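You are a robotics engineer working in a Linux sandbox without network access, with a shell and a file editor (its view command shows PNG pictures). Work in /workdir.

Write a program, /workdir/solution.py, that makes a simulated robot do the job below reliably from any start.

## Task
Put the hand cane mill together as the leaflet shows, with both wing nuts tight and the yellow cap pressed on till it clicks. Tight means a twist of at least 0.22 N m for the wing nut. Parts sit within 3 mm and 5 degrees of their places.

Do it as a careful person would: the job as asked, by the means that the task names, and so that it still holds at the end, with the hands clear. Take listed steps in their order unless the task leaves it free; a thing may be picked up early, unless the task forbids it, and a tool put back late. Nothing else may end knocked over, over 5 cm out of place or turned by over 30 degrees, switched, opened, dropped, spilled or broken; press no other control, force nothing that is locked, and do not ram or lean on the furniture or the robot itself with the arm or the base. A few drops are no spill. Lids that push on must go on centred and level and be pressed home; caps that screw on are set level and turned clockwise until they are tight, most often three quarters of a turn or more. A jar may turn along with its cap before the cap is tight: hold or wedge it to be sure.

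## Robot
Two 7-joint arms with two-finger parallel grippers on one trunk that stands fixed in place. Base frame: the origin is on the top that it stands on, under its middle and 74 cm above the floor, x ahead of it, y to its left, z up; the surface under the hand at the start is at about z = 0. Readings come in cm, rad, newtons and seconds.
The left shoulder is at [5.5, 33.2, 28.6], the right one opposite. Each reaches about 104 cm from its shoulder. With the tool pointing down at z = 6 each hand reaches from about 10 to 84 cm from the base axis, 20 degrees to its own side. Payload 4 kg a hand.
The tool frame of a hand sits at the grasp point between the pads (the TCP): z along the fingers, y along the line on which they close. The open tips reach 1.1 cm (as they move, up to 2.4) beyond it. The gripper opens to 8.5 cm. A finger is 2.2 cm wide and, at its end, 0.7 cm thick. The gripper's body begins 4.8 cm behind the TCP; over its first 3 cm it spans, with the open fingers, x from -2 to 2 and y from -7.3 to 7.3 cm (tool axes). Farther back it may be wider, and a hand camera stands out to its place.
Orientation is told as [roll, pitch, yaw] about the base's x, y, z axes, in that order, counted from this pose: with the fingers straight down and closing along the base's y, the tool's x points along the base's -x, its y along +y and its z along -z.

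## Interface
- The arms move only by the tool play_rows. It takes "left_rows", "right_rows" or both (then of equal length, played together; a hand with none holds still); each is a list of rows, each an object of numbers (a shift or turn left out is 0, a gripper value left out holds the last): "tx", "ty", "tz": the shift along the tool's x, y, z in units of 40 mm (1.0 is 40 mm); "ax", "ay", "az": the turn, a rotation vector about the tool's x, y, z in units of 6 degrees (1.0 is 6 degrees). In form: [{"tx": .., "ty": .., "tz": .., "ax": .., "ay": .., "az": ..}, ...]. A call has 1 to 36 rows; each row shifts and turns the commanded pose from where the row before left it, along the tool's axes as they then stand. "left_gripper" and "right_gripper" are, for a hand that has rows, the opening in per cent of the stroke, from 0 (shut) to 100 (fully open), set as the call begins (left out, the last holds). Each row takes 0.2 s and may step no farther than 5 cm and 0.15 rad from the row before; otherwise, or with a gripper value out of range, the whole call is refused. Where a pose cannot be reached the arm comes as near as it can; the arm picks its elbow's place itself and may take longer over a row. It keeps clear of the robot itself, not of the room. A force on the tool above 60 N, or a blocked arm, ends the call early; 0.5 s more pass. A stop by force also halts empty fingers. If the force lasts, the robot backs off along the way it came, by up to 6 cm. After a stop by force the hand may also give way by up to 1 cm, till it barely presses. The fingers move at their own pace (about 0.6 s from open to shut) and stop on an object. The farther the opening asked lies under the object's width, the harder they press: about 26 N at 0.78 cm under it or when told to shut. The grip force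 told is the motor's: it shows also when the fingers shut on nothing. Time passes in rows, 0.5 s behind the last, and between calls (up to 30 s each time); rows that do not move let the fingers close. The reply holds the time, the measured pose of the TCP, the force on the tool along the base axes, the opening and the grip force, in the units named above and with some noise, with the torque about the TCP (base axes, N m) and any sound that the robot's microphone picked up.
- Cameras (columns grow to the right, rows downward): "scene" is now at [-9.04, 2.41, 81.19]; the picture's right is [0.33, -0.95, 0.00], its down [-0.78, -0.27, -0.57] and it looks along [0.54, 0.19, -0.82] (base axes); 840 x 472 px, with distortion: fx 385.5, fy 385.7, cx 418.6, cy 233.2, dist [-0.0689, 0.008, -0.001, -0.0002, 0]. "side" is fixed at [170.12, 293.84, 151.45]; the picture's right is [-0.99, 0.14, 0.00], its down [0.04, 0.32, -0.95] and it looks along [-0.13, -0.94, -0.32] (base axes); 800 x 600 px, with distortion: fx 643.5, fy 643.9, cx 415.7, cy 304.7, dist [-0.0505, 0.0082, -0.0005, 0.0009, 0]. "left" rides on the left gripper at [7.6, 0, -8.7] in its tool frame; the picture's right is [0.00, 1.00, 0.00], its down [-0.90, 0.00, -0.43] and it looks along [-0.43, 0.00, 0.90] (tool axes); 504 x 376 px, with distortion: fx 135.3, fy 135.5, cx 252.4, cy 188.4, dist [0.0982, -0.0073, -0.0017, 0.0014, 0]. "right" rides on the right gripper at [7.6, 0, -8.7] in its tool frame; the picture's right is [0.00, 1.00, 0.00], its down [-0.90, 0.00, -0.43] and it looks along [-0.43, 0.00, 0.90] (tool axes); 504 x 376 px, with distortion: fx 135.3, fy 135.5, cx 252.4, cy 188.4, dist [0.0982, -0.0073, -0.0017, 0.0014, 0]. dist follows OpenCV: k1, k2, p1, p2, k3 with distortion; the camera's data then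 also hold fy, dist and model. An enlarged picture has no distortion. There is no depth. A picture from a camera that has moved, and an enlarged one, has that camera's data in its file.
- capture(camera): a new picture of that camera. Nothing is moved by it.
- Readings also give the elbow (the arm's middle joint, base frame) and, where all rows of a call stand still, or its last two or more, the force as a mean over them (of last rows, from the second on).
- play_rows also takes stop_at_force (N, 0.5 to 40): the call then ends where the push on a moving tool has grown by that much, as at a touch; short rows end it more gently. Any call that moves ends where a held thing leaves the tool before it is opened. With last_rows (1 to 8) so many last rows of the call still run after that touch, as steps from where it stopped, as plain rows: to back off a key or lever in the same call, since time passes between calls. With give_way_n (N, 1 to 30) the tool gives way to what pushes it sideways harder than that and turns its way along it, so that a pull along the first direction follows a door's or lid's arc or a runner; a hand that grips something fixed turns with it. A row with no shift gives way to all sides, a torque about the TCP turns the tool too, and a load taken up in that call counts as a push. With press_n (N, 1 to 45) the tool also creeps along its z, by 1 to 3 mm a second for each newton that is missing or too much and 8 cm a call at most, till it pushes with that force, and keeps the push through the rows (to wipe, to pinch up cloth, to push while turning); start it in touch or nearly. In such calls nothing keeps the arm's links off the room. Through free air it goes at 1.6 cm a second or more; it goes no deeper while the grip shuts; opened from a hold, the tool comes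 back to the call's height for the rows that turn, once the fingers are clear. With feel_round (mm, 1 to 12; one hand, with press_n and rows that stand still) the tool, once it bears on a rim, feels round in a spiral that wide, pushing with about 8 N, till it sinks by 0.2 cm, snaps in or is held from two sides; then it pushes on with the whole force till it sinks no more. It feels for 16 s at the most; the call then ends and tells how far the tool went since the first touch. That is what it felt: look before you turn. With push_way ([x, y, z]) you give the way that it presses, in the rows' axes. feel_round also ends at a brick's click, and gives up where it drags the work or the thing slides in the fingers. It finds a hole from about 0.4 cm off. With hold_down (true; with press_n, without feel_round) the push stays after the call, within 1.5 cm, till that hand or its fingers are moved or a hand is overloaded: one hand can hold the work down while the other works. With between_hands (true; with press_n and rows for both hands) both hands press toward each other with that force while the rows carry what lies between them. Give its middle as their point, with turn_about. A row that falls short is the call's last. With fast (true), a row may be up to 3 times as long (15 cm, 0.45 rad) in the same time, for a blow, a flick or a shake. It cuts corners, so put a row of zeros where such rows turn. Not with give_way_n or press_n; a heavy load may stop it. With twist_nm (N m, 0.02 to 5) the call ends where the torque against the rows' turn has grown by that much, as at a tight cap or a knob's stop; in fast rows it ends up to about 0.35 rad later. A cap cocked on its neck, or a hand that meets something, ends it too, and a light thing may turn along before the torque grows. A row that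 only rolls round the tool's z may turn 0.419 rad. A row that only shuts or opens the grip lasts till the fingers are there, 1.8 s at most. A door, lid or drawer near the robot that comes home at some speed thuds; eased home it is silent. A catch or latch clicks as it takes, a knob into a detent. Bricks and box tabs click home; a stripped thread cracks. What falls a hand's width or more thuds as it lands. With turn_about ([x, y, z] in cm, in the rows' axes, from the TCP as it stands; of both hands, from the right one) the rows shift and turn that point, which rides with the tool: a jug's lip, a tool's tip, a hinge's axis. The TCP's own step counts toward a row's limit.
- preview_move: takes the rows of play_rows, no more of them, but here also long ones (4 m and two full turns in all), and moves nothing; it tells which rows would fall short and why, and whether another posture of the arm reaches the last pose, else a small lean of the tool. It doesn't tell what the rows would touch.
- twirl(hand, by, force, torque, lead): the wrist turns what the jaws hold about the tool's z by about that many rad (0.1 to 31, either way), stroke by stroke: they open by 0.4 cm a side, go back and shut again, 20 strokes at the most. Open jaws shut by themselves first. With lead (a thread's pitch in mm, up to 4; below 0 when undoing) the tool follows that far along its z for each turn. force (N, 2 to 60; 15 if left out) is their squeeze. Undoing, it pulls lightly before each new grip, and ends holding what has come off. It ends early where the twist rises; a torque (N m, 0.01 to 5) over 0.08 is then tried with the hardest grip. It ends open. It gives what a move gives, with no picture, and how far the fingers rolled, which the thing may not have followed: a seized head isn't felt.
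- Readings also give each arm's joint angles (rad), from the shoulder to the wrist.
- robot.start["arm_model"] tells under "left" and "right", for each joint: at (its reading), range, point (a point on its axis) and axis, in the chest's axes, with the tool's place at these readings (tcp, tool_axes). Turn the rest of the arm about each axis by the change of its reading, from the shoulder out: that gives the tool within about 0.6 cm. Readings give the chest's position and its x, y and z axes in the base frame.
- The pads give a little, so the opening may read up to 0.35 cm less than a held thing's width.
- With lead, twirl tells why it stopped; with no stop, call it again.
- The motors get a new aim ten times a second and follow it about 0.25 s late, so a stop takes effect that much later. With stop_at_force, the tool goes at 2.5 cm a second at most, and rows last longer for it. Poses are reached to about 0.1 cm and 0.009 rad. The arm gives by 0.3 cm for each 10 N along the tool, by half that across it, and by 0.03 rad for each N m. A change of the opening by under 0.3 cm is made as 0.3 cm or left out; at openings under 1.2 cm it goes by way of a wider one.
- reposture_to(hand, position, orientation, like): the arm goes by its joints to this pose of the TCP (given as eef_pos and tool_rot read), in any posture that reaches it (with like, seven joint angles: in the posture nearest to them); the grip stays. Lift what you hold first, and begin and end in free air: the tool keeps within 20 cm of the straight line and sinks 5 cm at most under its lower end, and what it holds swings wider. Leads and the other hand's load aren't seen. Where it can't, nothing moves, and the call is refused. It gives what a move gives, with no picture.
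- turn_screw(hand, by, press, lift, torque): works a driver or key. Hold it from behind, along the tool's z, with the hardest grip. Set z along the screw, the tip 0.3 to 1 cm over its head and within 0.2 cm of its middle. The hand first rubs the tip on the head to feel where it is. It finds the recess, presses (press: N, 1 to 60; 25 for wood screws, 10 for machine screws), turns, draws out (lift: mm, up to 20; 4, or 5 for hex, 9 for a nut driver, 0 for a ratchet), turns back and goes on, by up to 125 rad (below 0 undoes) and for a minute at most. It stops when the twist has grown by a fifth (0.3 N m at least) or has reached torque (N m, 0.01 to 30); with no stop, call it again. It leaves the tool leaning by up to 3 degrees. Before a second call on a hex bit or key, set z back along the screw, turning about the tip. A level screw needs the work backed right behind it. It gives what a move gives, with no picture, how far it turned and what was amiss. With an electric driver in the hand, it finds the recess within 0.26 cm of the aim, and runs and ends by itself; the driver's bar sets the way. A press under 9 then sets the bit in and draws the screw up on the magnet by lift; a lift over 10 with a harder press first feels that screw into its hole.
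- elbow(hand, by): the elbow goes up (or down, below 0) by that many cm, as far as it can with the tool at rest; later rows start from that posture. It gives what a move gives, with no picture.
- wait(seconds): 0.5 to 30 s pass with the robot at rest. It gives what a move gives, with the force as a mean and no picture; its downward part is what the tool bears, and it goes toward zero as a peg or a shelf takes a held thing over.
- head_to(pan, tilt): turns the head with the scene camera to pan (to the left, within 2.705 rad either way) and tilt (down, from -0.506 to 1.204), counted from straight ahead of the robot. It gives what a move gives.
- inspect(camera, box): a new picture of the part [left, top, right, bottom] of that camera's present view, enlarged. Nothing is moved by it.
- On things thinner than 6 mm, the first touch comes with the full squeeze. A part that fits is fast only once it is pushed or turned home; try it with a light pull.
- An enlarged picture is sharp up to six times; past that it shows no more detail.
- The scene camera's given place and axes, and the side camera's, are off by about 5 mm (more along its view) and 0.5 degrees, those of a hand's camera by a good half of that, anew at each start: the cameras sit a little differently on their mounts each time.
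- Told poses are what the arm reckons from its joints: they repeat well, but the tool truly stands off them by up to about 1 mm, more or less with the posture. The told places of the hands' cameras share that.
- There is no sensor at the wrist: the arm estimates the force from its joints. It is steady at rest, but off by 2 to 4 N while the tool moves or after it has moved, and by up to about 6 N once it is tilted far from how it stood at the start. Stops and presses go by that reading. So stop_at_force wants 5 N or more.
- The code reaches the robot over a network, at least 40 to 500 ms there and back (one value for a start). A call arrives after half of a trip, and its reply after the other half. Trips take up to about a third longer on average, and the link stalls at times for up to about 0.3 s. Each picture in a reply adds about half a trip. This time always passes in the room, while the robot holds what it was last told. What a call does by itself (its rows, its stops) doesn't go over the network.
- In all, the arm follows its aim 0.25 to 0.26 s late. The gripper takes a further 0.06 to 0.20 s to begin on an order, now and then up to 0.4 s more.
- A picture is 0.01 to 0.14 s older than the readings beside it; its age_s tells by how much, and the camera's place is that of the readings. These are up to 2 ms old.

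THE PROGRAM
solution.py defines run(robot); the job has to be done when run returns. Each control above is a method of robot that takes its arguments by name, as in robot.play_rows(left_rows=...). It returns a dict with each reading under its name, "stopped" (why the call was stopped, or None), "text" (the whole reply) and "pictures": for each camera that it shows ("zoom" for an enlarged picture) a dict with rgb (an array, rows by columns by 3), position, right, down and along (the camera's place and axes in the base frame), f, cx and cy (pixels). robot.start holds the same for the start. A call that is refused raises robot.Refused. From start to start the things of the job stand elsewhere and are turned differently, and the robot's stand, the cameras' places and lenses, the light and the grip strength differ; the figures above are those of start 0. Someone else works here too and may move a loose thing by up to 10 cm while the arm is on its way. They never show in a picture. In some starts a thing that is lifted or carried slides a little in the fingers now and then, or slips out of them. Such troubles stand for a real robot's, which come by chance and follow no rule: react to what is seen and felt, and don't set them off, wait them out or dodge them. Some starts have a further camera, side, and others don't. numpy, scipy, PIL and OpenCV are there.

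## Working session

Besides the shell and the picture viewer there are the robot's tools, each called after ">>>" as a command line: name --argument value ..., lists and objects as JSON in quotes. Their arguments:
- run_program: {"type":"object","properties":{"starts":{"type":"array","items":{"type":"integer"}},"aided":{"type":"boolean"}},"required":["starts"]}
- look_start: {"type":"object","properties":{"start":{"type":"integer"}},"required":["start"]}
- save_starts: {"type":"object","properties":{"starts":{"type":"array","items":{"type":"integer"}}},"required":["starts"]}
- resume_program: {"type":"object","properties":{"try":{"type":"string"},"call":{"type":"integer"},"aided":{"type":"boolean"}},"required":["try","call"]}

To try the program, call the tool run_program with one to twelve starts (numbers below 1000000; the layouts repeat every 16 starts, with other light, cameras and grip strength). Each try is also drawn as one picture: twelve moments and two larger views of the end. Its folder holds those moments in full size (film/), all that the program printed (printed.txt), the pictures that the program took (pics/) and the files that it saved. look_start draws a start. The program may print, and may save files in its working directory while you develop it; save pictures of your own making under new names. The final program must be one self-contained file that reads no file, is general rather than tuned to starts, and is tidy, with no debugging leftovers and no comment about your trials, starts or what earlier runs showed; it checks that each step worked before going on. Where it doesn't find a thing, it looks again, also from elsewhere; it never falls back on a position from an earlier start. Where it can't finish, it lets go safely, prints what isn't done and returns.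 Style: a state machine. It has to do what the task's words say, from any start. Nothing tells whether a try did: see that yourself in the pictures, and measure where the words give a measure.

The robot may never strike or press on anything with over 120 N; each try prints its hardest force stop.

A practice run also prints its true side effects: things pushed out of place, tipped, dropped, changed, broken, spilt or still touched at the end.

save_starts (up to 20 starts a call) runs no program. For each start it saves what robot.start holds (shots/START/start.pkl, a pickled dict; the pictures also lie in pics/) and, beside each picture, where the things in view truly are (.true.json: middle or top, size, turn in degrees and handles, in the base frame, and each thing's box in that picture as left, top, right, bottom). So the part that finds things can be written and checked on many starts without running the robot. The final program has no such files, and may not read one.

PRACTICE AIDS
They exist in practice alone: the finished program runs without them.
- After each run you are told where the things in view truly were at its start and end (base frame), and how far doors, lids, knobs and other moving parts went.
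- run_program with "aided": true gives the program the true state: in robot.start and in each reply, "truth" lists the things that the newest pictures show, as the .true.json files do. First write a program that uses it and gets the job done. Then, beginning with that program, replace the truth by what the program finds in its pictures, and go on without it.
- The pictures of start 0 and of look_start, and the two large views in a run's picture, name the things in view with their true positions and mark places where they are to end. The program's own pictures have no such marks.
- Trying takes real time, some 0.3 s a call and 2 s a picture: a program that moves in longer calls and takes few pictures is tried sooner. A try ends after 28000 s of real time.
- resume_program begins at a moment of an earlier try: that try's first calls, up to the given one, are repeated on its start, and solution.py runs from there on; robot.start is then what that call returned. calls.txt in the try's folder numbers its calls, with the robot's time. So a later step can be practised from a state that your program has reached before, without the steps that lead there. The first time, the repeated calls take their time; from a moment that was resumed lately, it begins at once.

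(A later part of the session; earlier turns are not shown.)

View /tmp/m.jpg

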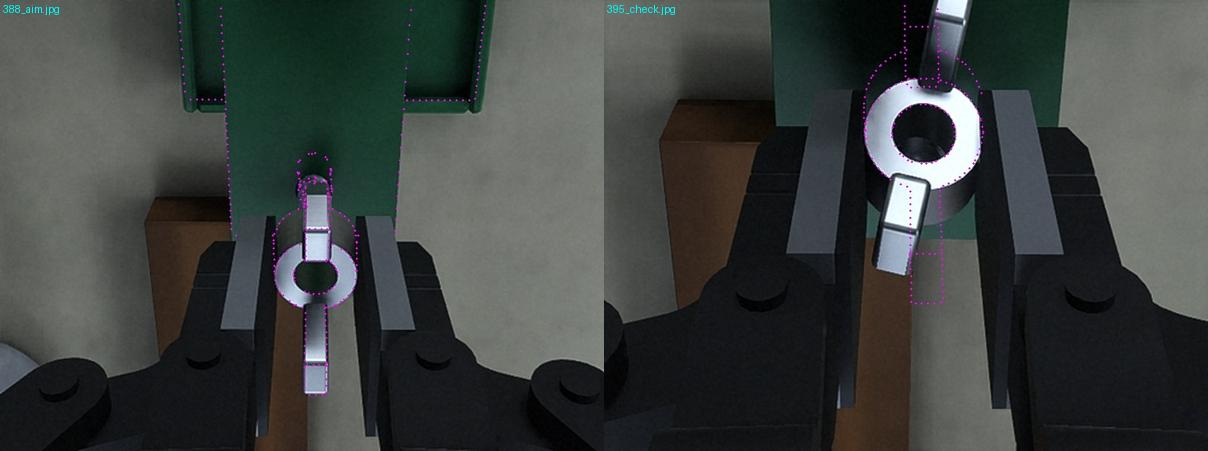

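```bash
cd /workdir; wc -l src/*; cat src/k_skills.py
```

```text
   157 src/a_geom.py
   212 src/b_vision.py
   145 src/c_shapes.py
   220 src/d_arm.py
   139 src/e_kinds.py
   173 src/f_find.py
   142 src/g_world.py
   157 src/h_plan.py
   197 src/i_rig.py
    44 src/j_seats.py
   312 src/k_skills.py
   192 src/l_job.py
  2090 total
from j_seats import *  # DEV


# ----------------------------------------------------------------------------------------------
# Taking, setting down and fitting parts
# ----------------------------------------------------------------------------------------------
TOUCH = 8.0  # N
IN_FINGERS = np.array([0.25, 0.05, 0.25, 0.01, 0.06, 0.02])  # how far off a held thing may be, in the tool's axes
ASKEW = (-0.15, 0, 0.15), np.linspace(-0.75, 0.75, 11), np.linspace(-0.45, 0.45, 7)  # how it may turn when it is knocked
MILL_DOUBT = np.array([0.15, 0.15, 0.08, 0, 0, 0.003])
SEAT_DOUBT = np.array([0.1, 0.1, 0.3, 0.02, 0.02, 0.1])
PECKS = [np.zeros(3), np.zeros(3), *ring(0.25, 0, 4)]
THREAD_PITCH, THREAD_LENGTH = 0.125, 0.75
TIGHT = 0.45  # N m, with room for the arm's error of reckoning
HARDEST_PRESS = 50.0  # N


class Changed(Setback):
    """A closer look has shown that the plan was made on a wrong belief."""


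class Lost(Setback):
    """A thing is not where it should be. near: where to look for it first."""

    def __init__(self, thing, near, how):
        super().__init__(f"the {thing.kind.name} {how}")
        self.thing, self.near = thing, near


class Carry:
    """A thing in an arm's fingers, on one leg of its way."""

    def __init__(self, thing, leg):
        self.thing, self.leg, self.arm = thing, leg, leg.arm
        self.grasp = inverse(thing.pose) @ leg.arm.pose

    @property
    def pose(self):
        """Where the thing is now."""
        self.thing.pose = self.arm.pose @ inverse(self.grasp)
        return self.thing.pose

    @property
    def empty(self):
        return self.arm.width < 0.3

    def over(self, goal):
        return self.pose[2, 3] - goal[2, 3]

    def beside(self, goal):
        return np.linalg.norm((self.pose - goal)[:2, 3]) > 0.5


class Fitter(Rig):
    """The rig with the skills that the assembly takes."""
    carry = None

    def clear_above(self, thing, tool, hold):
        """The tool's pose lifted till the finger tips stand over the thing."""
        lowest = apply(tool, hand_points(hold.width, hold.opening)[0])[:, 2].min()
        return shift(z=thing.corners[:, 2].max() + 1.5 - lowest) @ tool

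    def sight(self, arm, thing, span=1.2):
        """Looks for the thing near where it should lie, and notes where it truly does."""
        extent = apply(thing.pose, LONG.corners) if thing.kind in ROLLERS else thing.corners
        view, screens, middle = arm.look(around(extent, span)), self.world.bodies(thing), shift(*thing.middle)
        poses = [moved(thing.pose, (0, 0, 0, 0, 0, angle), middle) for angle in np.radians((0, -12, 12, -24, 24) if thing.period else (0,))]
        seen, kind = closest_fit(view, thing, poses, span, screens), thing.kind
        log(self, "sight", view, [seen.body], seen.score, delta(thing.pose, seen.pose))  # DEV
        if seen.score < PLAIN:
            other = other_ways(view, thing, 2 * span, screens)
            log(self, "other", view, [other.body], other.score, other.rest, delta(thing.pose, other.pose))  # DEV
            if other.score > max(seen.score + 0.15, SHOWS + 0.1) and view.clear(other.middle[None])[0]:
                thing.pose, thing.rest = other.pose, other.rest
                raise Changed(f"the {kind.name} lies another way")
        if seen.score < SHOWS:
            raise Lost(thing, thing.middle, "is not where it was")
        thing.pose = seen.pose
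        if kind in ROLLERS:
            thing.longness = longness([view], thing, screens)
            log(self, "longness", None, None, kind.name, thing.longness)  # DEV
            self.world.sort_rollers()
        if thing.kind is not kind:
            raise Changed(f"that is not the {kind.name}")

    def approach(self, thing, leg):
        self.travel(leg.arm, self.clear_above(thing, thing.pose @ leg.grasp, leg.hold), leg.hold.opening)
        self.sight(leg.arm, thing)

    def take(self, thing, leg):
        """Picks the thing up."""
        arm, hold, tool = leg.arm, leg.hold, thing.pose @ leg.grasp
        above = self.clear_above(thing, tool, hold)
        arm.follow([above, above, tool], stop_at_force=TOUCH)
        log(self, "down", None, None, delta(tool, arm.pose))  # DEV
        if np.linalg.norm((arm.pose - tool)[:3, 3]) > 0.5:
            arm.follow([above] * 2, pace=2.0)
            raise Lost(thing, thing.middle, "could not be reached")
        arm.grip(0)
        self.carry = Carry(thing, leg)
        if leg.dragged: log(self, "pinch", arm.look(around(thing.corners, 1)), [thing.body], arm.width, hold.width, hold.cost)  # DEV
        if not leg.dragged:
            if arm.follow([shift(z=3) @ arm.pose] * 3, pace=1.5, stop_at_force=25) and not self.carry.empty:
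                raise Setback(f"the {thing.kind.name} does not lift freely")
            self.check()

    def check(self, points=()):
        """Looks at the held thing, and at the points, and notes how it now sits in the fingers. Gives the view."""
        carry = self.carry
        arm, thing, pose = carry.arm, carry.thing, carry.pose
        if carry.empty:
            raise Setback(f"the {thing.kind.name} is not in the fingers")
        if arm.width < carry.leg.hold.width - 0.6:
            raise Setback(f"the {thing.kind.name} has turned in the fingers")
        view, pads = arm.look([*around(thing.corners, 0.6), *points]), arm.pose @ shift(z=1.2)
        shape, across, screens = thing.kind.shape, pads[:3, [0, 2]].T, [(self.world.mill(), self.world.base.pose)]
        if len(edge_hits([view], shape, pose, screens)) < 40:
            return view
        poses = [moved(pose, (0, 0, 0, 0, angle, 0), pads) for angle in np.linspace(-0.36, 0.36, 9)]
        poses = [pose, *(slid for _, slid in search(view, shape, poses, 1.0, across, keep=2, screens=screens))]
        support, found = best_fit(view, shape, poses, IN_FINGERS, pads, screens, trust=0.08)
        if support < SHOWS:
            poses = [moved(pose, (0, 0, 0, *turns), pads) for turns in itertools.product(*ASKEW)]
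            poses = [slid for _, slid in search(view, shape, poses, 1.2, across, keep=6, screens=screens)]
            other, askew = best_fit(view, shape, [found, *poses], 2 * IN_FINGERS, pads, screens)
            log(self, "askew", view, [(shape, askew)], support, other, delta(np.eye(4), inverse(pads) @ askew @ inverse(pose) @ pads))  # DEV
            if other > support + 0.12:
                support, found = other, askew
        log(self, "check", view, [(thing.kind.shape, found)], support, delta(np.eye(4), inverse(pads) @ found @ inverse(pose) @ pads), arm.width, arm.reading("contact_force")[2])  # DEV
        if support < 0.7 * SHOWS:
            raise Setback(f"the {thing.kind.name} has turned in the fingers")
        thing.pose, carry.grasp = found, inverse(found) @ arm.pose
        return view

    def bring(self, pose):
        self.travel(self.carry.arm, pose @ self.carry.grasp, load=self.carry.thing)

    def aim(self, gate):
        """Where the leg truly ends for this arm, from a look at the held thing and the mill or rack together."""
        world, thing, leg = self.world, self.carry.thing, self.carry.leg
        view = self.check(apply(leg.end, ring(min(thing.kind.radius + 2.5, 7.0), gate, 8)))
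        shape, pose = (world.mill(), world.base.pose) if leg.rest is None else world.rack.body
        screens = [thing.body, *world.robot]
        poses = [pose, *(place for _, place in search(view, shape, [pose], 0.6, screens=screens))]
        support, found = best_fit(view, shape, poses, MILL_DOUBT, shift(*leg.end[:3, 3]), screens)
        log(self, "aim", view, [(shape, found), thing.body], support, delta(leg.end, found @ inverse(pose) @ leg.end))  # DEV
        if leg.rest is not None and support < 0.6 * SHOWS:
            raise Lost(world.rack, world.rack.middle, "is not where it was")
        return found @ inverse(pose) @ leg.end

    def line_up(self, target):
        """Brings the held thing's origin to the target's. Turns too small for the arm to follow are left out."""
        carry = self.carry
        for attempt in range(4):
            off = target[:3, 3] - carry.pose[:3, 3]
            if attempt == 0 and np.linalg.norm(rotvec(inverse(carry.pose) @ target)) > min(0.012, 0.1 / carry.thing.kind.radius):
                carry.arm.follow([target @ carry.grasp], pace=0.8)
            elif np.linalg.norm(off[:2]) > 0.05 or abs(off[2]) > 0.2:
                carry.arm.follow([shift(*off) @ carry.arm.pose], pace=0.6)
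            else:
                break
        log(self, "line", None, None, attempt, delta(target, carry.pose))  # DEV

    def lower(self, goal, height, force=TOUCH):
        """Lowers the held thing straight to that height over the goal, slowly at first, unless it meets something."""
        carry = self.carry
        drop, tool = carry.over(goal) - height, carry.arm.pose
        poses = [shift(z=-depth) @ tool for depth in (*np.arange(0.15, min(drop, 0.8), 0.15), drop)]
        stopped = carry.arm.follow(poses, pace=0.4, stop_at_force=force)
        log(self, "lower", None, None, bool(stopped), carry.over(goal))  # DEV

    def insert(self, seat):
        """Brings the held thing down through the seat's gates. Gives the seat's pose as the arm found it."""
        carry = self.carry
        self.bring(shift(*self.world.base.pose[:3, :3] @ seat.berth) @ shift(z=seat.gates[0] + 2.0) @ carry.leg.end)
        for gate, below in zip(seat.gates, (*seat.gates[1:], None)):
            for peck in PECKS:
                goal = self.aim(gate)
                if peck is PECKS[0]: peck = peck + NOISE * np.random.randn(3) * (1, 1, 0)  # DEV
                self.line_up(shift(*peck) @ shift(z=gate + 0.4) @ goal)
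                if self.work_down(goal, seat.landing if below is None else below + 1.4, seat.key):
                    break
                carry.arm.follow([shift(z=gate + 0.9 - carry.over(goal)) @ carry.arm.pose] * 2, pace=0.8)
            else:
                raise Setback(f"the {carry.thing.kind.name} does not go in")
        return goal

    def work_down(self, goal, height, key):
        """Lowers the held thing to that height over the goal. Where it is stopped, it is turned to and fro
        so that its bore finds the hexagon, or moved round till it finds the hole. Tells whether it got there."""
        carry, arm, hopeful, wiggled = self.carry, self.carry.arm, True, False
        for _ in range(4):
            self.lower(goal, height - 0.4)
            if carry.empty:
                raise Setback(f"the {carry.thing.kind.name} is not in the fingers")
            if carry.over(goal) < height + 0.3 or not hopeful:
                break
            wiggled = not wiggled and carry.over(goal) < key + 0.2
            if wiggled:
                stopped = arm.circle([WIGGLE[0], WIGGLE[-1], 0.0], carry.pose[:3, 3], press_n=5)
            else:
                stopped = arm.press([arm.pose] * 2, press_n=8, feel_round=2.5)
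                hopeful = bool(stopped)
            log(self, "wiggle" if wiggled else "feel", None, None, stopped and stopped[30:75], delta(goal, carry.pose))  # DEV
            self.check()
            if carry.beside(goal):
                break
            self.level()
        return carry.over(goal) < height + 0.3 and not carry.beside(goal)

    def level(self):
        """Sets the held thing upright about its origin, if it has tipped in the fingers."""
        pose = self.carry.pose
        if np.linalg.norm(pose[:2, 2]) > 0.02:
            upright = shift(*pose[:3, 3]) @ turn(z=heading(pose[:3, 0]))
            self.carry.arm.follow([upright @ self.carry.grasp], pace=0.4, stop_at_force=BUMP)
            log(self, "level", None, None, delta(upright, pose), delta(upright, self.carry.pose))  # DEV

    def holds_fast(self):
        """Tries the held thing with a light pull."""
        arm = self.carry.arm
        tool = arm.pose
        stopped = arm.follow([shift(z=0.9) @ tool], pace=0.15, stop_at_force=6.0)
        log(self, "pull", None, None, stopped and stopped[:90], delta(tool, arm.pose), arm.reading("contact_force"))  # DEV
        return bool(stopped) and arm.pose[2, 3] < tool[2, 3] + 0.6

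    def screw_down(self, goal):
        """Starts the held wing nut on its thread and turns it by half turns till it twice resists the twist.
        The pads hold its hub, and their edges drive its wings."""
        carry = self.carry
        arm, stud, hold = carry.arm, (goal + carry.pose)[:3, 3] / 2, carry.leg.hold.pose
        start = turn(z=heading((carry.leg.end @ carry.leg.grasp @ inverse(hold))[:3, 0])) @ hold
        angle = wrap(rotvec(inverse(start) @ arm.pose)[2] - 2) + 2
        arm.circle([min(angle - PI, -0.1)], stud, press_n=6)
        carry.grasp = hold
        angle, total, resisted = max(PI, angle + 0.1), PI, False
        for stroke in range(22):
            back = PI if angle > PI - 0.2 else 0.0
            angle -= back
            foot = goal[2, 3] + max(0.0, THREAD_LENGTH - THREAD_PITCH * total / FULL)
            tool = shift(*stud[:2], foot) @ turn(z=-angle) @ start
            arm.grip(5.6)
            arm.circle([back], stud)
            arm.follow([tool])
            arm.grip(0)
            if not 0.3 < arm.width < 3.3:
                raise Setback("the wing nut is not on its stud")
            stopped = arm.circle([min(angle - PI, -0.8)], stud, 0.1, twist_nm=TIGHT)
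            gone = wrap(rotvec(inverse(tool) @ arm.pose)[2] - PI / 2) + PI / 2
            angle, total = angle + gone, total + gone
            if stopped or stroke == 0: log(self, "stroke", None, None, stopped and stopped[:60], gone, total / FULL, arm.width, (arm.pose - tool)[:3, 3], arm.reading("contact_force"))  # DEV
            if stopped and resisted and gone < 0.7:
                return
            if stroke == 2 and not self.holds_fast():
                raise Setback("the wing nut has not found its thread")
            resisted = bool(stopped)
        raise Setback("the wing nut does not get tight")

    def clicked(self):
        return any("snap" in sound or "click" in sound for sound in self.link.sounds)

    def press_home(self, arm, cap):
        """Presses on the cap's top with shut fingers, a little harder each time, till it clicks."""
        top = shift(*cap.middle[:2], cap.corners[:, 2].max() + tip_reach(0) + 0.6) @ turn(z=heading(-arm.pose[:3, 0])) @ DOWN
        arm.follow([shift(z=1) @ top] * 3, opening=0)
        arm.follow([top])
        idle = arm.reading("contact_force")[2]
        while not self.clicked() and arm.reading("contact_force")[2] - idle < HARDEST_PRESS and arm.pose[2, 3] > top[2, 3] - 2.0:
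            if arm.follow([shift(z=-0.2) @ arm.pose] * 2):
                break
        log(self, "press", None, None, self.link.sounds, arm.reading("contact_force")[2] - idle, delta(top, arm.pose))  # DEV
        arm.follow([shift(z=3) @ top] * 2, pace=2.0, opening=LOOKING_WIDTH)

    def let_go(self):
        """Opens the fingers and lifts them clear."""
        carry, self.carry = self.carry, None
        carry.thing.pose = carry.pose
        carry.arm.grip(carry.leg.hold.opening)
        carry.arm.follow([self.clear_above(carry.thing, carry.arm.pose, carry.leg.hold)] * 3, pace=2.0)

    def find_over(self, thing, goal, height, first=()):
        """Looks for the thing at the goal or up to that height over it, in the first views or else from
        elsewhere. Notes its pose, and gives the support of its edges."""
        kind, screens, readings = thing.kind, self.world.bodies(thing), []
        turns = [angle for angle in np.arange(-8, 9) * min(0.2, 0.6 / kind.spread(0)) if abs(angle) <= kind.rests[0][1] / 2]
        raised = [shift(z=rise) @ goal @ turn(z=angle) for rise in np.arange(0, height + 0.1, 0.2) for angle in turns]
        for view in itertools.chain(first, self.looks_at([thing, Thing(kind, raised[-1])], thing.middle)):
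            poses = [goal, *(pose for _, pose in search(view, kind.shape, raised, 0.1 if view in first else 0.3, keep=3, screens=screens))]
            readings.append(best_fit(view, kind.shape, poses, SEAT_DOUBT, None, screens))
            log(self, "sits", view, [(kind.shape, readings[-1][1])], readings[-1][0], delta(goal, readings[-1][1]))  # DEV
            if readings[-1][0] > PLAIN:
                break
        support, thing.pose = max(readings, key=lambda reading: reading[0])
        thing.rest = 0
        return support

    def set_down(self):
        """Sets the held thing down where its leg ends, or drags it there."""
        thing, leg = self.carry.thing, self.carry.leg
        if leg.dragged:
            leg.arm.follow([shift(*(leg.end - thing.pose)[:2, 3], 0.1) @ leg.arm.pose] * 2, pace=0.5, stop_at_force=15)
        elif thing.kind in ROLLERS and leg.rest == 0:
            self.insert(IN_RACK)
        else:
            self.bring(shift(z=3.0) @ leg.end)
            with contextlib.suppress(Setback):
                self.check()
                self.line_up(shift(z=0.5) @ leg.end)
            self.lower(leg.end, -0.15, 6.0)
        self.let_go()
        thing.pose, thing.rest = shift(*(thing.pose - leg.end)[:2, 3]) @ leg.end, leg.rest
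        self.sight(leg.arm, thing)
```

```bash
cd /workdir; cat src/l_job.py src/j_seats.py src/e_kinds.py
```

```text
from k_skills import *  # DEV


# ----------------------------------------------------------------------------------------------
# The job as a state machine. Each state does one step and gives the state that follows.
# ----------------------------------------------------------------------------------------------
PATIENCE = 12  # steps that may go wrong or be added for one seat
EARLY_MOVES = 10  # how often parts may be taken before their turn


class Job:
    def __init__(self, robot):
        self.rig = Fitter(robot)
        self.world = self.rig.world
        self.thing = self.leg = self.goal = self.setback = None
        self.near = None  # where a missing part was last known
        self.tools = []  # the tool's poses for the present leg
        self.tries = self.early = 0

    @property
    def todo(self):
        return [seat for seat in SEATS if seat not in self.world.seated]

    @property
    def seat(self):
        return self.todo[0]

    def run(self, state):
        while state:
            try:
                state = state()
            except (Setback, self.rig.link.robot.Refused) as setback:
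                print(f"Setback: {setback}")
                self.setback, self.tries = setback, self.tries + 1
                state = self.recover if self.tries <= PATIENCE else self.give_up

    def survey(self):
        self.rig.survey()
        self.near = self.world.base.middle
        self.world.note_top()
        return self.seek

    def seek(self):
        """Looks for what is missing where it was last known, and at the seat that it was bound for."""
        self.rig.seek([self.near], [0.0])
        if self.todo and self.seat.kind in self.world.missing():
            thing = Thing(self.seat.kind, self.seat.poses(self.world)[0])
            if self.rig.find_over(thing, thing.pose, self.seat.gates[0]) > PLAIN:
                self.world.loose.append(thing)
        return self.search if self.world.missing() else self.choose

    def search(self):
        """Looks over the whole table, from above and then from the side."""
        tiles = sorted(apply(self.world.base.pose, TILES), key=lambda tile: np.linalg.norm(tile - self.near))
        self.rig.seek([self.near], [0.55])
        self.rig.seek(tiles, [0.0, 0.55])
        return self.choose

    def best_step(self):
        """The cost, leg and part of the next step: for a part that is stuck over the next seat, else for
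        one that later parts would hem in, else for the best one for that seat."""
        world, todo = self.world, self.todo
        fitting = [thing for thing in world.loose if thing.kind is self.seat.kind]
        stuck = [thing for thing in fitting if np.linalg.norm((thing.pose - self.seat.poses(world)[0])[:2, 3]) < 1.5]
        for thing in world.loose if self.early < EARLY_MOVES and not stuck else ():
            last = max(k for k, seat in enumerate(todo) if seat.kind is thing.kind)
            coming = [(seat.kind.shape, seat.poses(world)[0]) for seat in todo[:last]]
            if hemmed_in(world, thing, coming):
                cost, leg = plan(world, thing, self.seat) if thing in fitting else plan(world, thing, todo[last], coming)
                if np.isfinite(cost):
                    self.early += 1
                    return cost, leg, thing
        plans = [(*plan(world, thing, self.seat), thing) for thing in stuck or fitting]
        return min(plans, key=lambda option: option[0], default=(np.inf, None, None))

    def choose(self):
        if not self.todo:
            return self.finish
        save_job(self)  # DEV
        cost, self.leg, self.thing = self.best_step()
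        log(self.rig, "CHOOSE", None, None, len(self.world.seated), self.seat.kind.name, float(cost), self.leg and (self.thing.kind.name, fmt(self.thing.middle), self.leg.arm.side, self.leg.dragged, round(math.degrees(math.acos(min(1, -(self.thing.pose @ self.leg.grasp)[2, 2])))), self.thing.rest, self.leg.rest), self.rig.link.readings["clock"])  # DEV
        if np.isfinite(cost):
            return self.pick
        self.tries += PATIENCE // 4
        if self.thing is None:
            self.world.loose = [thing for thing in self.world.loose if thing.kind.colour != self.seat.kind.colour]
            raise Setback(f"no {self.seat.kind.name} is to be seen")
        raise Lost(self.thing, self.thing.middle, "cannot be taken as it seems to lie")

    def pick(self):
        self.tools = [self.thing.pose @ self.leg.grasp]
        self.rig.approach(self.thing, self.leg)
        self.rig.take(self.thing, self.leg)
        self.tools = [self.leg.end @ self.leg.grasp]
        return self.place if self.leg.rest is None else self.restand

    def restand(self):
        self.tries += 1
        self.rig.set_down()
        return self.choose if self.tries <= PATIENCE else self.give_up

    def place(self):
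        self.rig.link.sounds.clear()
        self.goal = self.rig.insert(self.seat)
        return self.tighten if self.seat.kind is NUT else self.release

    def tighten(self):
        self.rig.screw_down(self.goal)
        return self.release

    def release(self):
        self.rig.let_go()
        return self.press if self.seat.kind is CAP else self.confirm

    def press(self):
        if not self.rig.clicked():
            self.rig.press_home(self.leg.arm, self.thing)
        return self.confirm

    def confirm(self):
        """Counts the part as seated if it shows at its place. A wing nut has been felt to be tight."""
        thing, kind = self.thing, self.seat.kind
        goal = self.goal @ turn(z=rotvec(inverse(self.goal) @ thing.pose)[2])
        support = self.rig.find_over(thing, goal, 2.0, [self.leg.arm.look(around(thing.corners, 1.5))])
        if kind is not NUT and support < SHOWS + 0.08:
            raise Lost(thing, thing.middle, "is not at its place")
        if kind is not NUT and thing.pose[2, 3] > goal[2, 3] + 0.45:
            raise Setback(f"the {kind.name} sits too high")
        if kind is CAP and not self.rig.clicked():
            raise Setback("the cap has not clicked")
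        thing.pose = self.leg.end @ turn(z=rotvec(inverse(self.leg.end) @ thing.pose)[2])
        self.world.loose.remove(thing)
        self.world.seated[self.seat] = thing
        self.world.shunned, self.tries = [], 0
        return self.review if self.todo and self.seat.kind is PLATE else self.choose

    def review(self):
        """Makes sure that the parts which stand free on the base are still there."""
        while self.rig.review(self.world.unsecured(), apply(self.world.base.pose, 8 * UP)):
            self.near = self.world.base.middle
        return self.seek

    def recover(self):
        """Frees the hand, and forgets the place of a part that has gone astray."""
        rig, carry = self.rig, self.rig.carry
        if self.world.top is None:
            return self.survey
        if not isinstance(self.setback, Changed):
            self.world.shunned += self.tools
        self.tools = []
        if carry and carry.empty:
            rig.carry = None
            self.setback = Lost(carry.thing, carry.pose[:3, 3], "has slipped out")
        elif carry and self.seat.kind is NUT and self.leg.rest is None and rig.holds_fast():
            self.goal = self.leg.end
            return self.tighten
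        elif carry:
            self.put_aside()
        if isinstance(self.setback, Lost):
            self.world.forget(self.setback.thing)
            self.near = self.setback.near
        where = self.leg.arm.pose[:3, 3] if self.leg else self.near
        if not isinstance(self.setback, (Lost, Changed)):
            rig.review([thing for thing in self.world.loose if np.linalg.norm((thing.middle - where)[:2]) < 18], where * (1, 1, 0))
        return self.review if np.linalg.norm((self.world.base.middle - where)[:2]) < 25 else self.seek

    def put_aside(self):
        leg = plan_aside(self.world, self.rig.carry)
        if leg is None:
            raise Setback("there is no place to set the part down")
        self.rig.carry.leg = leg
        self.rig.set_down()

    def give_up(self):
        for step in (self.put_aside, self.rig.let_go):
            with contextlib.suppress(Setback, self.rig.link.robot.Refused):
                if self.rig.carry:
                    step()
        return self.finish

    def finish(self):
        for arm in self.rig.arms:
            with contextlib.suppress(Setback, self.rig.link.robot.Refused):
                if not arm.parked:
                    self.rig.park(arm)
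        left = [seat.kind.name for seat in self.todo]
        print("Not fitted: " + ", ".join(left) if left else "The mill is put together.")


def run(robot):
    job = Job(robot)
    job.run(job.survey)
from i_rig import *  # DEV


# ----------------------------------------------------------------------------------------------
# The parts' places on the mill, in the leaflet's order
# ----------------------------------------------------------------------------------------------
class Seat:
    """A part's place in the base's frame. gates: the heights over it at which the part meets a hole or a pin.
    sweep: the angles through which the hand turns it there. upright: how much it matters that the tool
    stands upright. yaws: the ways in which the part may be turned. key: the height at which it meets a
    hexagon. landing: the height at which it comes to rest before it is screwed or pressed home.
    berth: how far beside the place it is brought down, to keep off its neighbours."""

    def __init__(self, kind, place, gates, sweep=(0.0,), upright=1.5, yaws=(0.0,), key=0.0, landing=0.0, berth=(0, 0, 0)):
        self.kind, self.at, self.gates = kind, shift(*place), gates
        self.sweep, self.upright, self.yaws, self.key = sweep, upright, yaws, key
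        self.landing, self.berth = landing, berth
        self.rise = gates[0] + 3.0

    def poses(self, world):
        return [world.base.pose @ self.at @ turn(z=yaw) for yaw in self.yaws]


BORES = (0.0, -PITCH, PITCH)
ROLLER_FOOT, PLATE_TOP = BOSS_TOP + FLANGE - STUB, POST_TOP + PLATE_THICKNESS
GEAR_FOOT = PLATE_TOP + FLANGE
SHORT_TOP, LONG_TOP, SPIGOT_TOP = ROLLER_FOOT + SHORT_HEX, ROLLER_FOOT + LONG_HEX, ROLLER_FOOT + 18.8
CRANK_FOOT = GEAR_FOOT + GEAR_HEIGHT
WIGGLE = (-0.55, 0.0, 0.55)
MESHING = np.radians((6, 18, 30, 42, 54))  # the turns at which a tooth meets a gap of the middle gear
SEATS = [
    *(Seat(BUSH, (x, 0, BOSS_TOP - NECK), (NECK,)) for x in BORES),
    Seat(GUIDE, (*POCKET, POCKET_FLOOR), (BOSS_TOP - POCKET_FLOOR,)),
    *(Seat(SHORT if x else LONG, (x, 0, ROLLER_FOOT), (STUB,), berth=(0.16 * x, 1.5, 0)) for x in BORES),
    Seat(PLATE, (0, 0, POST_TOP), (SPIGOT_TOP - POST_TOP, STUD_TOP - POST_TOP)),
    *(Seat(BUSH, (x, 0, PLATE_TOP - NECK), ((SHORT_TOP if x else SPIGOT_TOP) - PLATE_TOP + NECK, NECK)) for x in BORES),
    *(Seat(NUT, (x, 0, PLATE_TOP), (STUD_TOP - PLATE_TOP,), np.linspace(0, -4, 9), 1000, np.arange(6) * PI / 6, landing=0.7)
      for x in (-POST, POST)),
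    Seat(GEAR, (0, 0, GEAR_FOOT), (SPIGOT_TOP - GEAR_FOOT,), WIGGLE, key=LONG_TOP - GEAR_FOOT),
    *(Seat(GEAR, (x, 0, GEAR_FOOT), (SHORT_TOP - GEAR_FOOT,), WIGGLE, yaws=MESHING, key=SHORT_TOP - GEAR_FOOT) for x in BORES[1:]),
    Seat(CRANK, (0, 0, CRANK_FOOT), (SPIGOT_TOP - CRANK_FOOT,), WIGGLE, key=LONG_TOP - CRANK_FOOT),
    Seat(CAP, (0, 0, CRANK_FOOT + HUB_HEIGHT), (SPIGOT_TOP - CRANK_FOOT - HUB_HEIGHT,), upright=1000, landing=0.4),
]
IN_RACK = Seat(SHORT, (0, 0, RACK_TOP - STUB), (STUB,))  # where a roller that lay is stood up
from d_arm import *  # DEV


# ----------------------------------------------------------------------------------------------
# The kinds of things: how they look, how they can lie and how they can be held
# ----------------------------------------------------------------------------------------------
class Hold:
    """The tool's pose in the frame of the thing that it holds, the width there, and how much worse it is than
    the best hold. lean and roll: how far the tool may stand from the vertical with it, and its closing line
    from the level. fits: whether it does for fitting the part."""

    def __init__(self, pose, width, cost, lean=1.27, roll=0.1, fits=True):
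        self.pose, self.width, self.cost, self.lean, self.roll, self.fits = pose, width, cost, lean, roll, fits
        self.opening = round(width + 0.8, 1)


def holds(width, point, tilts, turns=(0,), rest=np.eye(4), depth=0.0, cost=0.0, aside=0.0, **limits):
    """Holds on a thing in that rest that close along y, tilted about that line and turned about the
    vertical (in degrees). The pads' ends reach down to depth under the thing's point. They lie aside
    of it toward the hand, so that they also clear the table once the thing is laid over."""
    found = []
    for tilt, about in itertools.product(np.radians(tilts), np.radians(turns)):
        above = shift(aside * np.sign(tilt), 0, 0.55 * (1 + abs(math.cos(tilt)) + abs(math.sin(tilt))) - depth)
        pose = shift(*point) @ inverse(rest) @ turn(z=about) @ above @ turn(y=tilt) @ DOWN @ shift(z=1.1 - tip_reach(width))
        found.append(Hold(pose, width, cost, **limits))
    return found


class Kind:
    """middle: the point that looks like its middle. spot: half the width of its patch of colour.
    rests: for each way of lying on the table, the tilt and the turn after which it looks the same.
    folds: in how many turns about its z it is the same to the hand."""

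    def __init__(self, name, count, shape, colour, middle, spot, rests, fill=0.85, folds=1, grips=()):
        self.name, self.count, self.shape, self.colour = name, count, shape, colour
        self.middle, self.spot, self.fill = np.array(middle, float), spot, fill
        self.corners = np.vstack(shape.corners)
        self.radius = float(np.linalg.norm(self.corners - self.middle, axis=1).max())
        self.alike = np.array([turn(z=FULL * k / folds) for k in range(folds)])
        self.holds = list(grips)
        self.rests = []
        for tilt, period in rests:
            x, y, _ = apply(tilt, self.middle)
            self.rests.append((shift(-x, -y, -apply(tilt, self.corners)[:, 2].min()) @ tilt, period))

    def cloud(self):
        return self.shape.cloud(1.0)

    def fine_cloud(self):
        return self.shape.cloud(0.25)

    def spread(self, rest):
        """How far it reaches from its middle over the table in that rest."""
        return float(np.linalg.norm(apply(self.rests[rest][0], self.corners)[:, :2], axis=1).max())

    def turns(self, rest, step):
        """Its poses in that rest about the origin, turned from each other by about step."""
        pose, period = self.rests[rest]
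        count = max(1, round(period / step))
        return [turn(z=period * k / count) @ pose for k in range(count)]


class Thing:
    """One thing of a kind, where it was last seen. rest: how it lies, or None if it leans some other way."""

    def __init__(self, kind, pose, rest=0, score=1.0):
        self.kind, self.pose, self.rest, self.score = kind, pose, rest, score
        self.longness = 0.0

    @property
    def middle(self):
        return apply(self.pose, self.kind.middle)

    @property
    def corners(self):
        return apply(self.pose, self.kind.corners)

    @property
    def period(self):
        """The turn about the vertical after which it looks the same."""
        return FULL if self.rest is None else self.kind.rests[self.rest][1]

    @property
    def doubt(self):
        """How far off it may be from where it was seen."""
        return ANYHOW if self.rest is None else FLAT * (1, 1, 1, 1, 1, self.period > 0)

    @property
    def body(self):
        return self.kind.shape, self.pose


FULL = 2 * PI
FLAT = np.array([0.6, 0.6, 0, 0, 0, 0.15])  # how far off a thing may be that lies on the table
ANYHOW = np.array([0.5, 0.5, 0.2, 0.15, 0.15, 0.15])  # and one that leans
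UPRIGHT, UPSIDE_DOWN, ON_SIDE, ON_FACE, ON_BACK = np.eye(4), turn(x=PI), turn(y=PI / 2), turn(x=PI / 2), turn(x=-PI / 2)
ON_RIMS, ON_WINGS = turn(y=1.107), turn(x=1.97)  # how a bush and a wing nut lie
ON_ONE_WING = [turn(x=1.661) @ turn(z=roll) for roll in (-0.229, 0.229)]
STEEP = (0, 20, -20, 40, -40)
ANY_TILT = (*STEEP, 55, -47, 68)
ROLLER_HOLDS = holds(1.1, (0, 0, 13.4), (0, 20, -20), lean=0.6) + holds(5.2, (0, 0, 5.6), (-45, -55, -65, -90), cost=0.5)

BASE = Kind("base", 1, base_shape(), "green", (0, -0.85, 2.5), 6.0, [(UPRIGHT, FULL)])
RACK = Kind("rack", 1, rack_shape(), "brown", (0, 0, 2.5), 4.0, [(UPRIGHT, PI)])
LEAFLET = Kind("leaflet", 1, leaflet_shape(), "pale", (7.5, 0, 13.5), 12.0, [(UPRIGHT, FULL)])
PLATE = Kind("plate", 1, plate_shape(), "green", (0, 0, 0.7), 2.2, [(UPRIGHT, PI)], folds=2,
             grips=holds(4.4, (0, 0, 0.2), (28, 40, -28, -40)) + holds(4.4, (1.2, 0, 0.2), (20, -20, 35, -35), (0, 180), cost=0.7)
             + holds(4.4, (0, 0, 0.35), (0,)))
BUSH = Kind("bush", 6, bush_shape(), "yellow", (0, 0, 1.5), 1.6,
            [(UPRIGHT, 0), (UPSIDE_DOWN, 0), (ON_RIMS, FULL), (ON_SIDE, FULL)], folds=24,
            grips=holds(3.2, (0, 0, 1.5), ANY_TILT) + holds(3.2, (0, 0, 2.25), ANY_TILT, rest=UPSIDE_DOWN)
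            + holds(3.2, (0, 0, 2.2), (0, 20, -20), (0, 180), ON_SIDE, 1.0))
CAP = Kind("cap", 1, cap_shape(), "yellow", (0, 0, 1.1), 1.2, [(UPRIGHT, 0), (UPSIDE_DOWN, 0), (ON_SIDE, FULL)], folds=24,
           grips=holds(2.5, (0, 0, 0.4), STEEP) + holds(2.5, (0, 0, 0.25), (45, -45), aside=0.35)
           + holds(2.5, (0, 0, 1.95), (0, 45, -45), rest=UPSIDE_DOWN, aside=0.35) + holds(2.5, (0, 0, 1.0), (0,), (0, 180), ON_SIDE, 0.9))
GEAR = Kind("gear", 3, gear_shape(), "red", (0, 0, 1.2), 2.8, [(UPRIGHT, PI / 3), (UPSIDE_DOWN, PI / 3), (ON_SIDE, FULL)], folds=6,
            grips=holds(2.6, (0, 0, 1.45), STEEP) + holds(5.8, (0, 0, 0.6), (45, -45), depth=0.35, cost=1.0, fits=False)
            + holds(5.8, (0, 0, 0.6), (45, -45), rest=UPSIDE_DOWN, depth=0.7, cost=1.0, fits=False))
CRANK = Kind("crank", 1, crank_shape(), "black", (4.5, 0, 1.4), 1.0, [(UPRIGHT, FULL), (ON_FACE, FULL), (ON_BACK, FULL)], 0.55,
             grips=holds(1.7, (2.3, 0, 0.9), (0, 20, -20), (180,)) + holds(1.7, (2.3, 0, 0.9), (0, 20, -20), cost=0.3)
             + holds(2.3, (11, 0, 4.3), (45, -45), (90, -90), depth=0.9, cost=1.0, aside=0.35, fits=False)
             + holds(2.3, (11, 0, 4.8), (0,), (90, -90), ON_FACE, 0.9, 1.0, fits=False)
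             + holds(2.3, (11, 0, 4.8), (0,), (90, -90), ON_BACK, 0.9, 1.0, fits=False))
SHORT = Kind("short roller", 2, roller_shape(False), "pale", (0, 0, 7.7), 2.6, [(UPRIGHT, 0), (ON_SIDE, FULL)], 0.3, 24, ROLLER_HOLDS)
LONG = Kind("long roller", 1, roller_shape(True), "pale", (0, 0, 7.7), 2.6, [(UPRIGHT, 0), (ON_SIDE, FULL)], 0.3, 24, ROLLER_HOLDS)
GUIDE = Kind("cane guide", 1, guide_shape(), "pale", (0, 0, 4.5), 1.8,
             [(UPRIGHT, PI), (UPSIDE_DOWN, PI), (ON_FACE, FULL), (ON_SIDE, FULL)], 0.5, 2,
             holds(2.2, (0, 0, 3.7), (0, 20, -20)) + holds(2.2, (0, 0, 6.5), STEEP, cost=0.5)
             + holds(2.2, (0, 0, 3.0), STEEP, rest=UPSIDE_DOWN) + holds(2.2, (0, 0, 3.8), (0, 45, -45), (0, 180), ON_SIDE, 0.8, 0.3)
             + holds(5.0, (0, 0, 6.5), ANY_TILT, (90, -90), ON_FACE, 0.85, 0.3))
NUT = Kind("wing nut", 2, nut_shape(), "pale", (0, 0, 1.25), 1.2,
           [(UPRIGHT, PI), (ON_WINGS, FULL), (UPSIDE_DOWN, PI), *((rest, FULL) for rest in ON_ONE_WING)], 0.45, 2,
           holds(1.7, (0, 0, 0.4), STEEP) + holds(4.2, (0, 0, 1.98), ANY_TILT, (90, -90), ON_WINGS, 0.2, fits=False)
           + holds(4.2, (0, 0, 1.88), (34, -34), (90,), UPSIDE_DOWN, 0.45, aside=1.0, fits=False)
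           + [hold for rest in ON_ONE_WING for hold in holds(4.2, (0, 0, 1.88), ANY_TILT, (90, -90), rest, 0.6, 0.4, roll=0.25, fits=False)])
ROLLERS = (LONG, SHORT)
PARTS = (PLATE, GEAR, BUSH, CAP, CRANK, SHORT, LONG, GUIDE, NUT)
```

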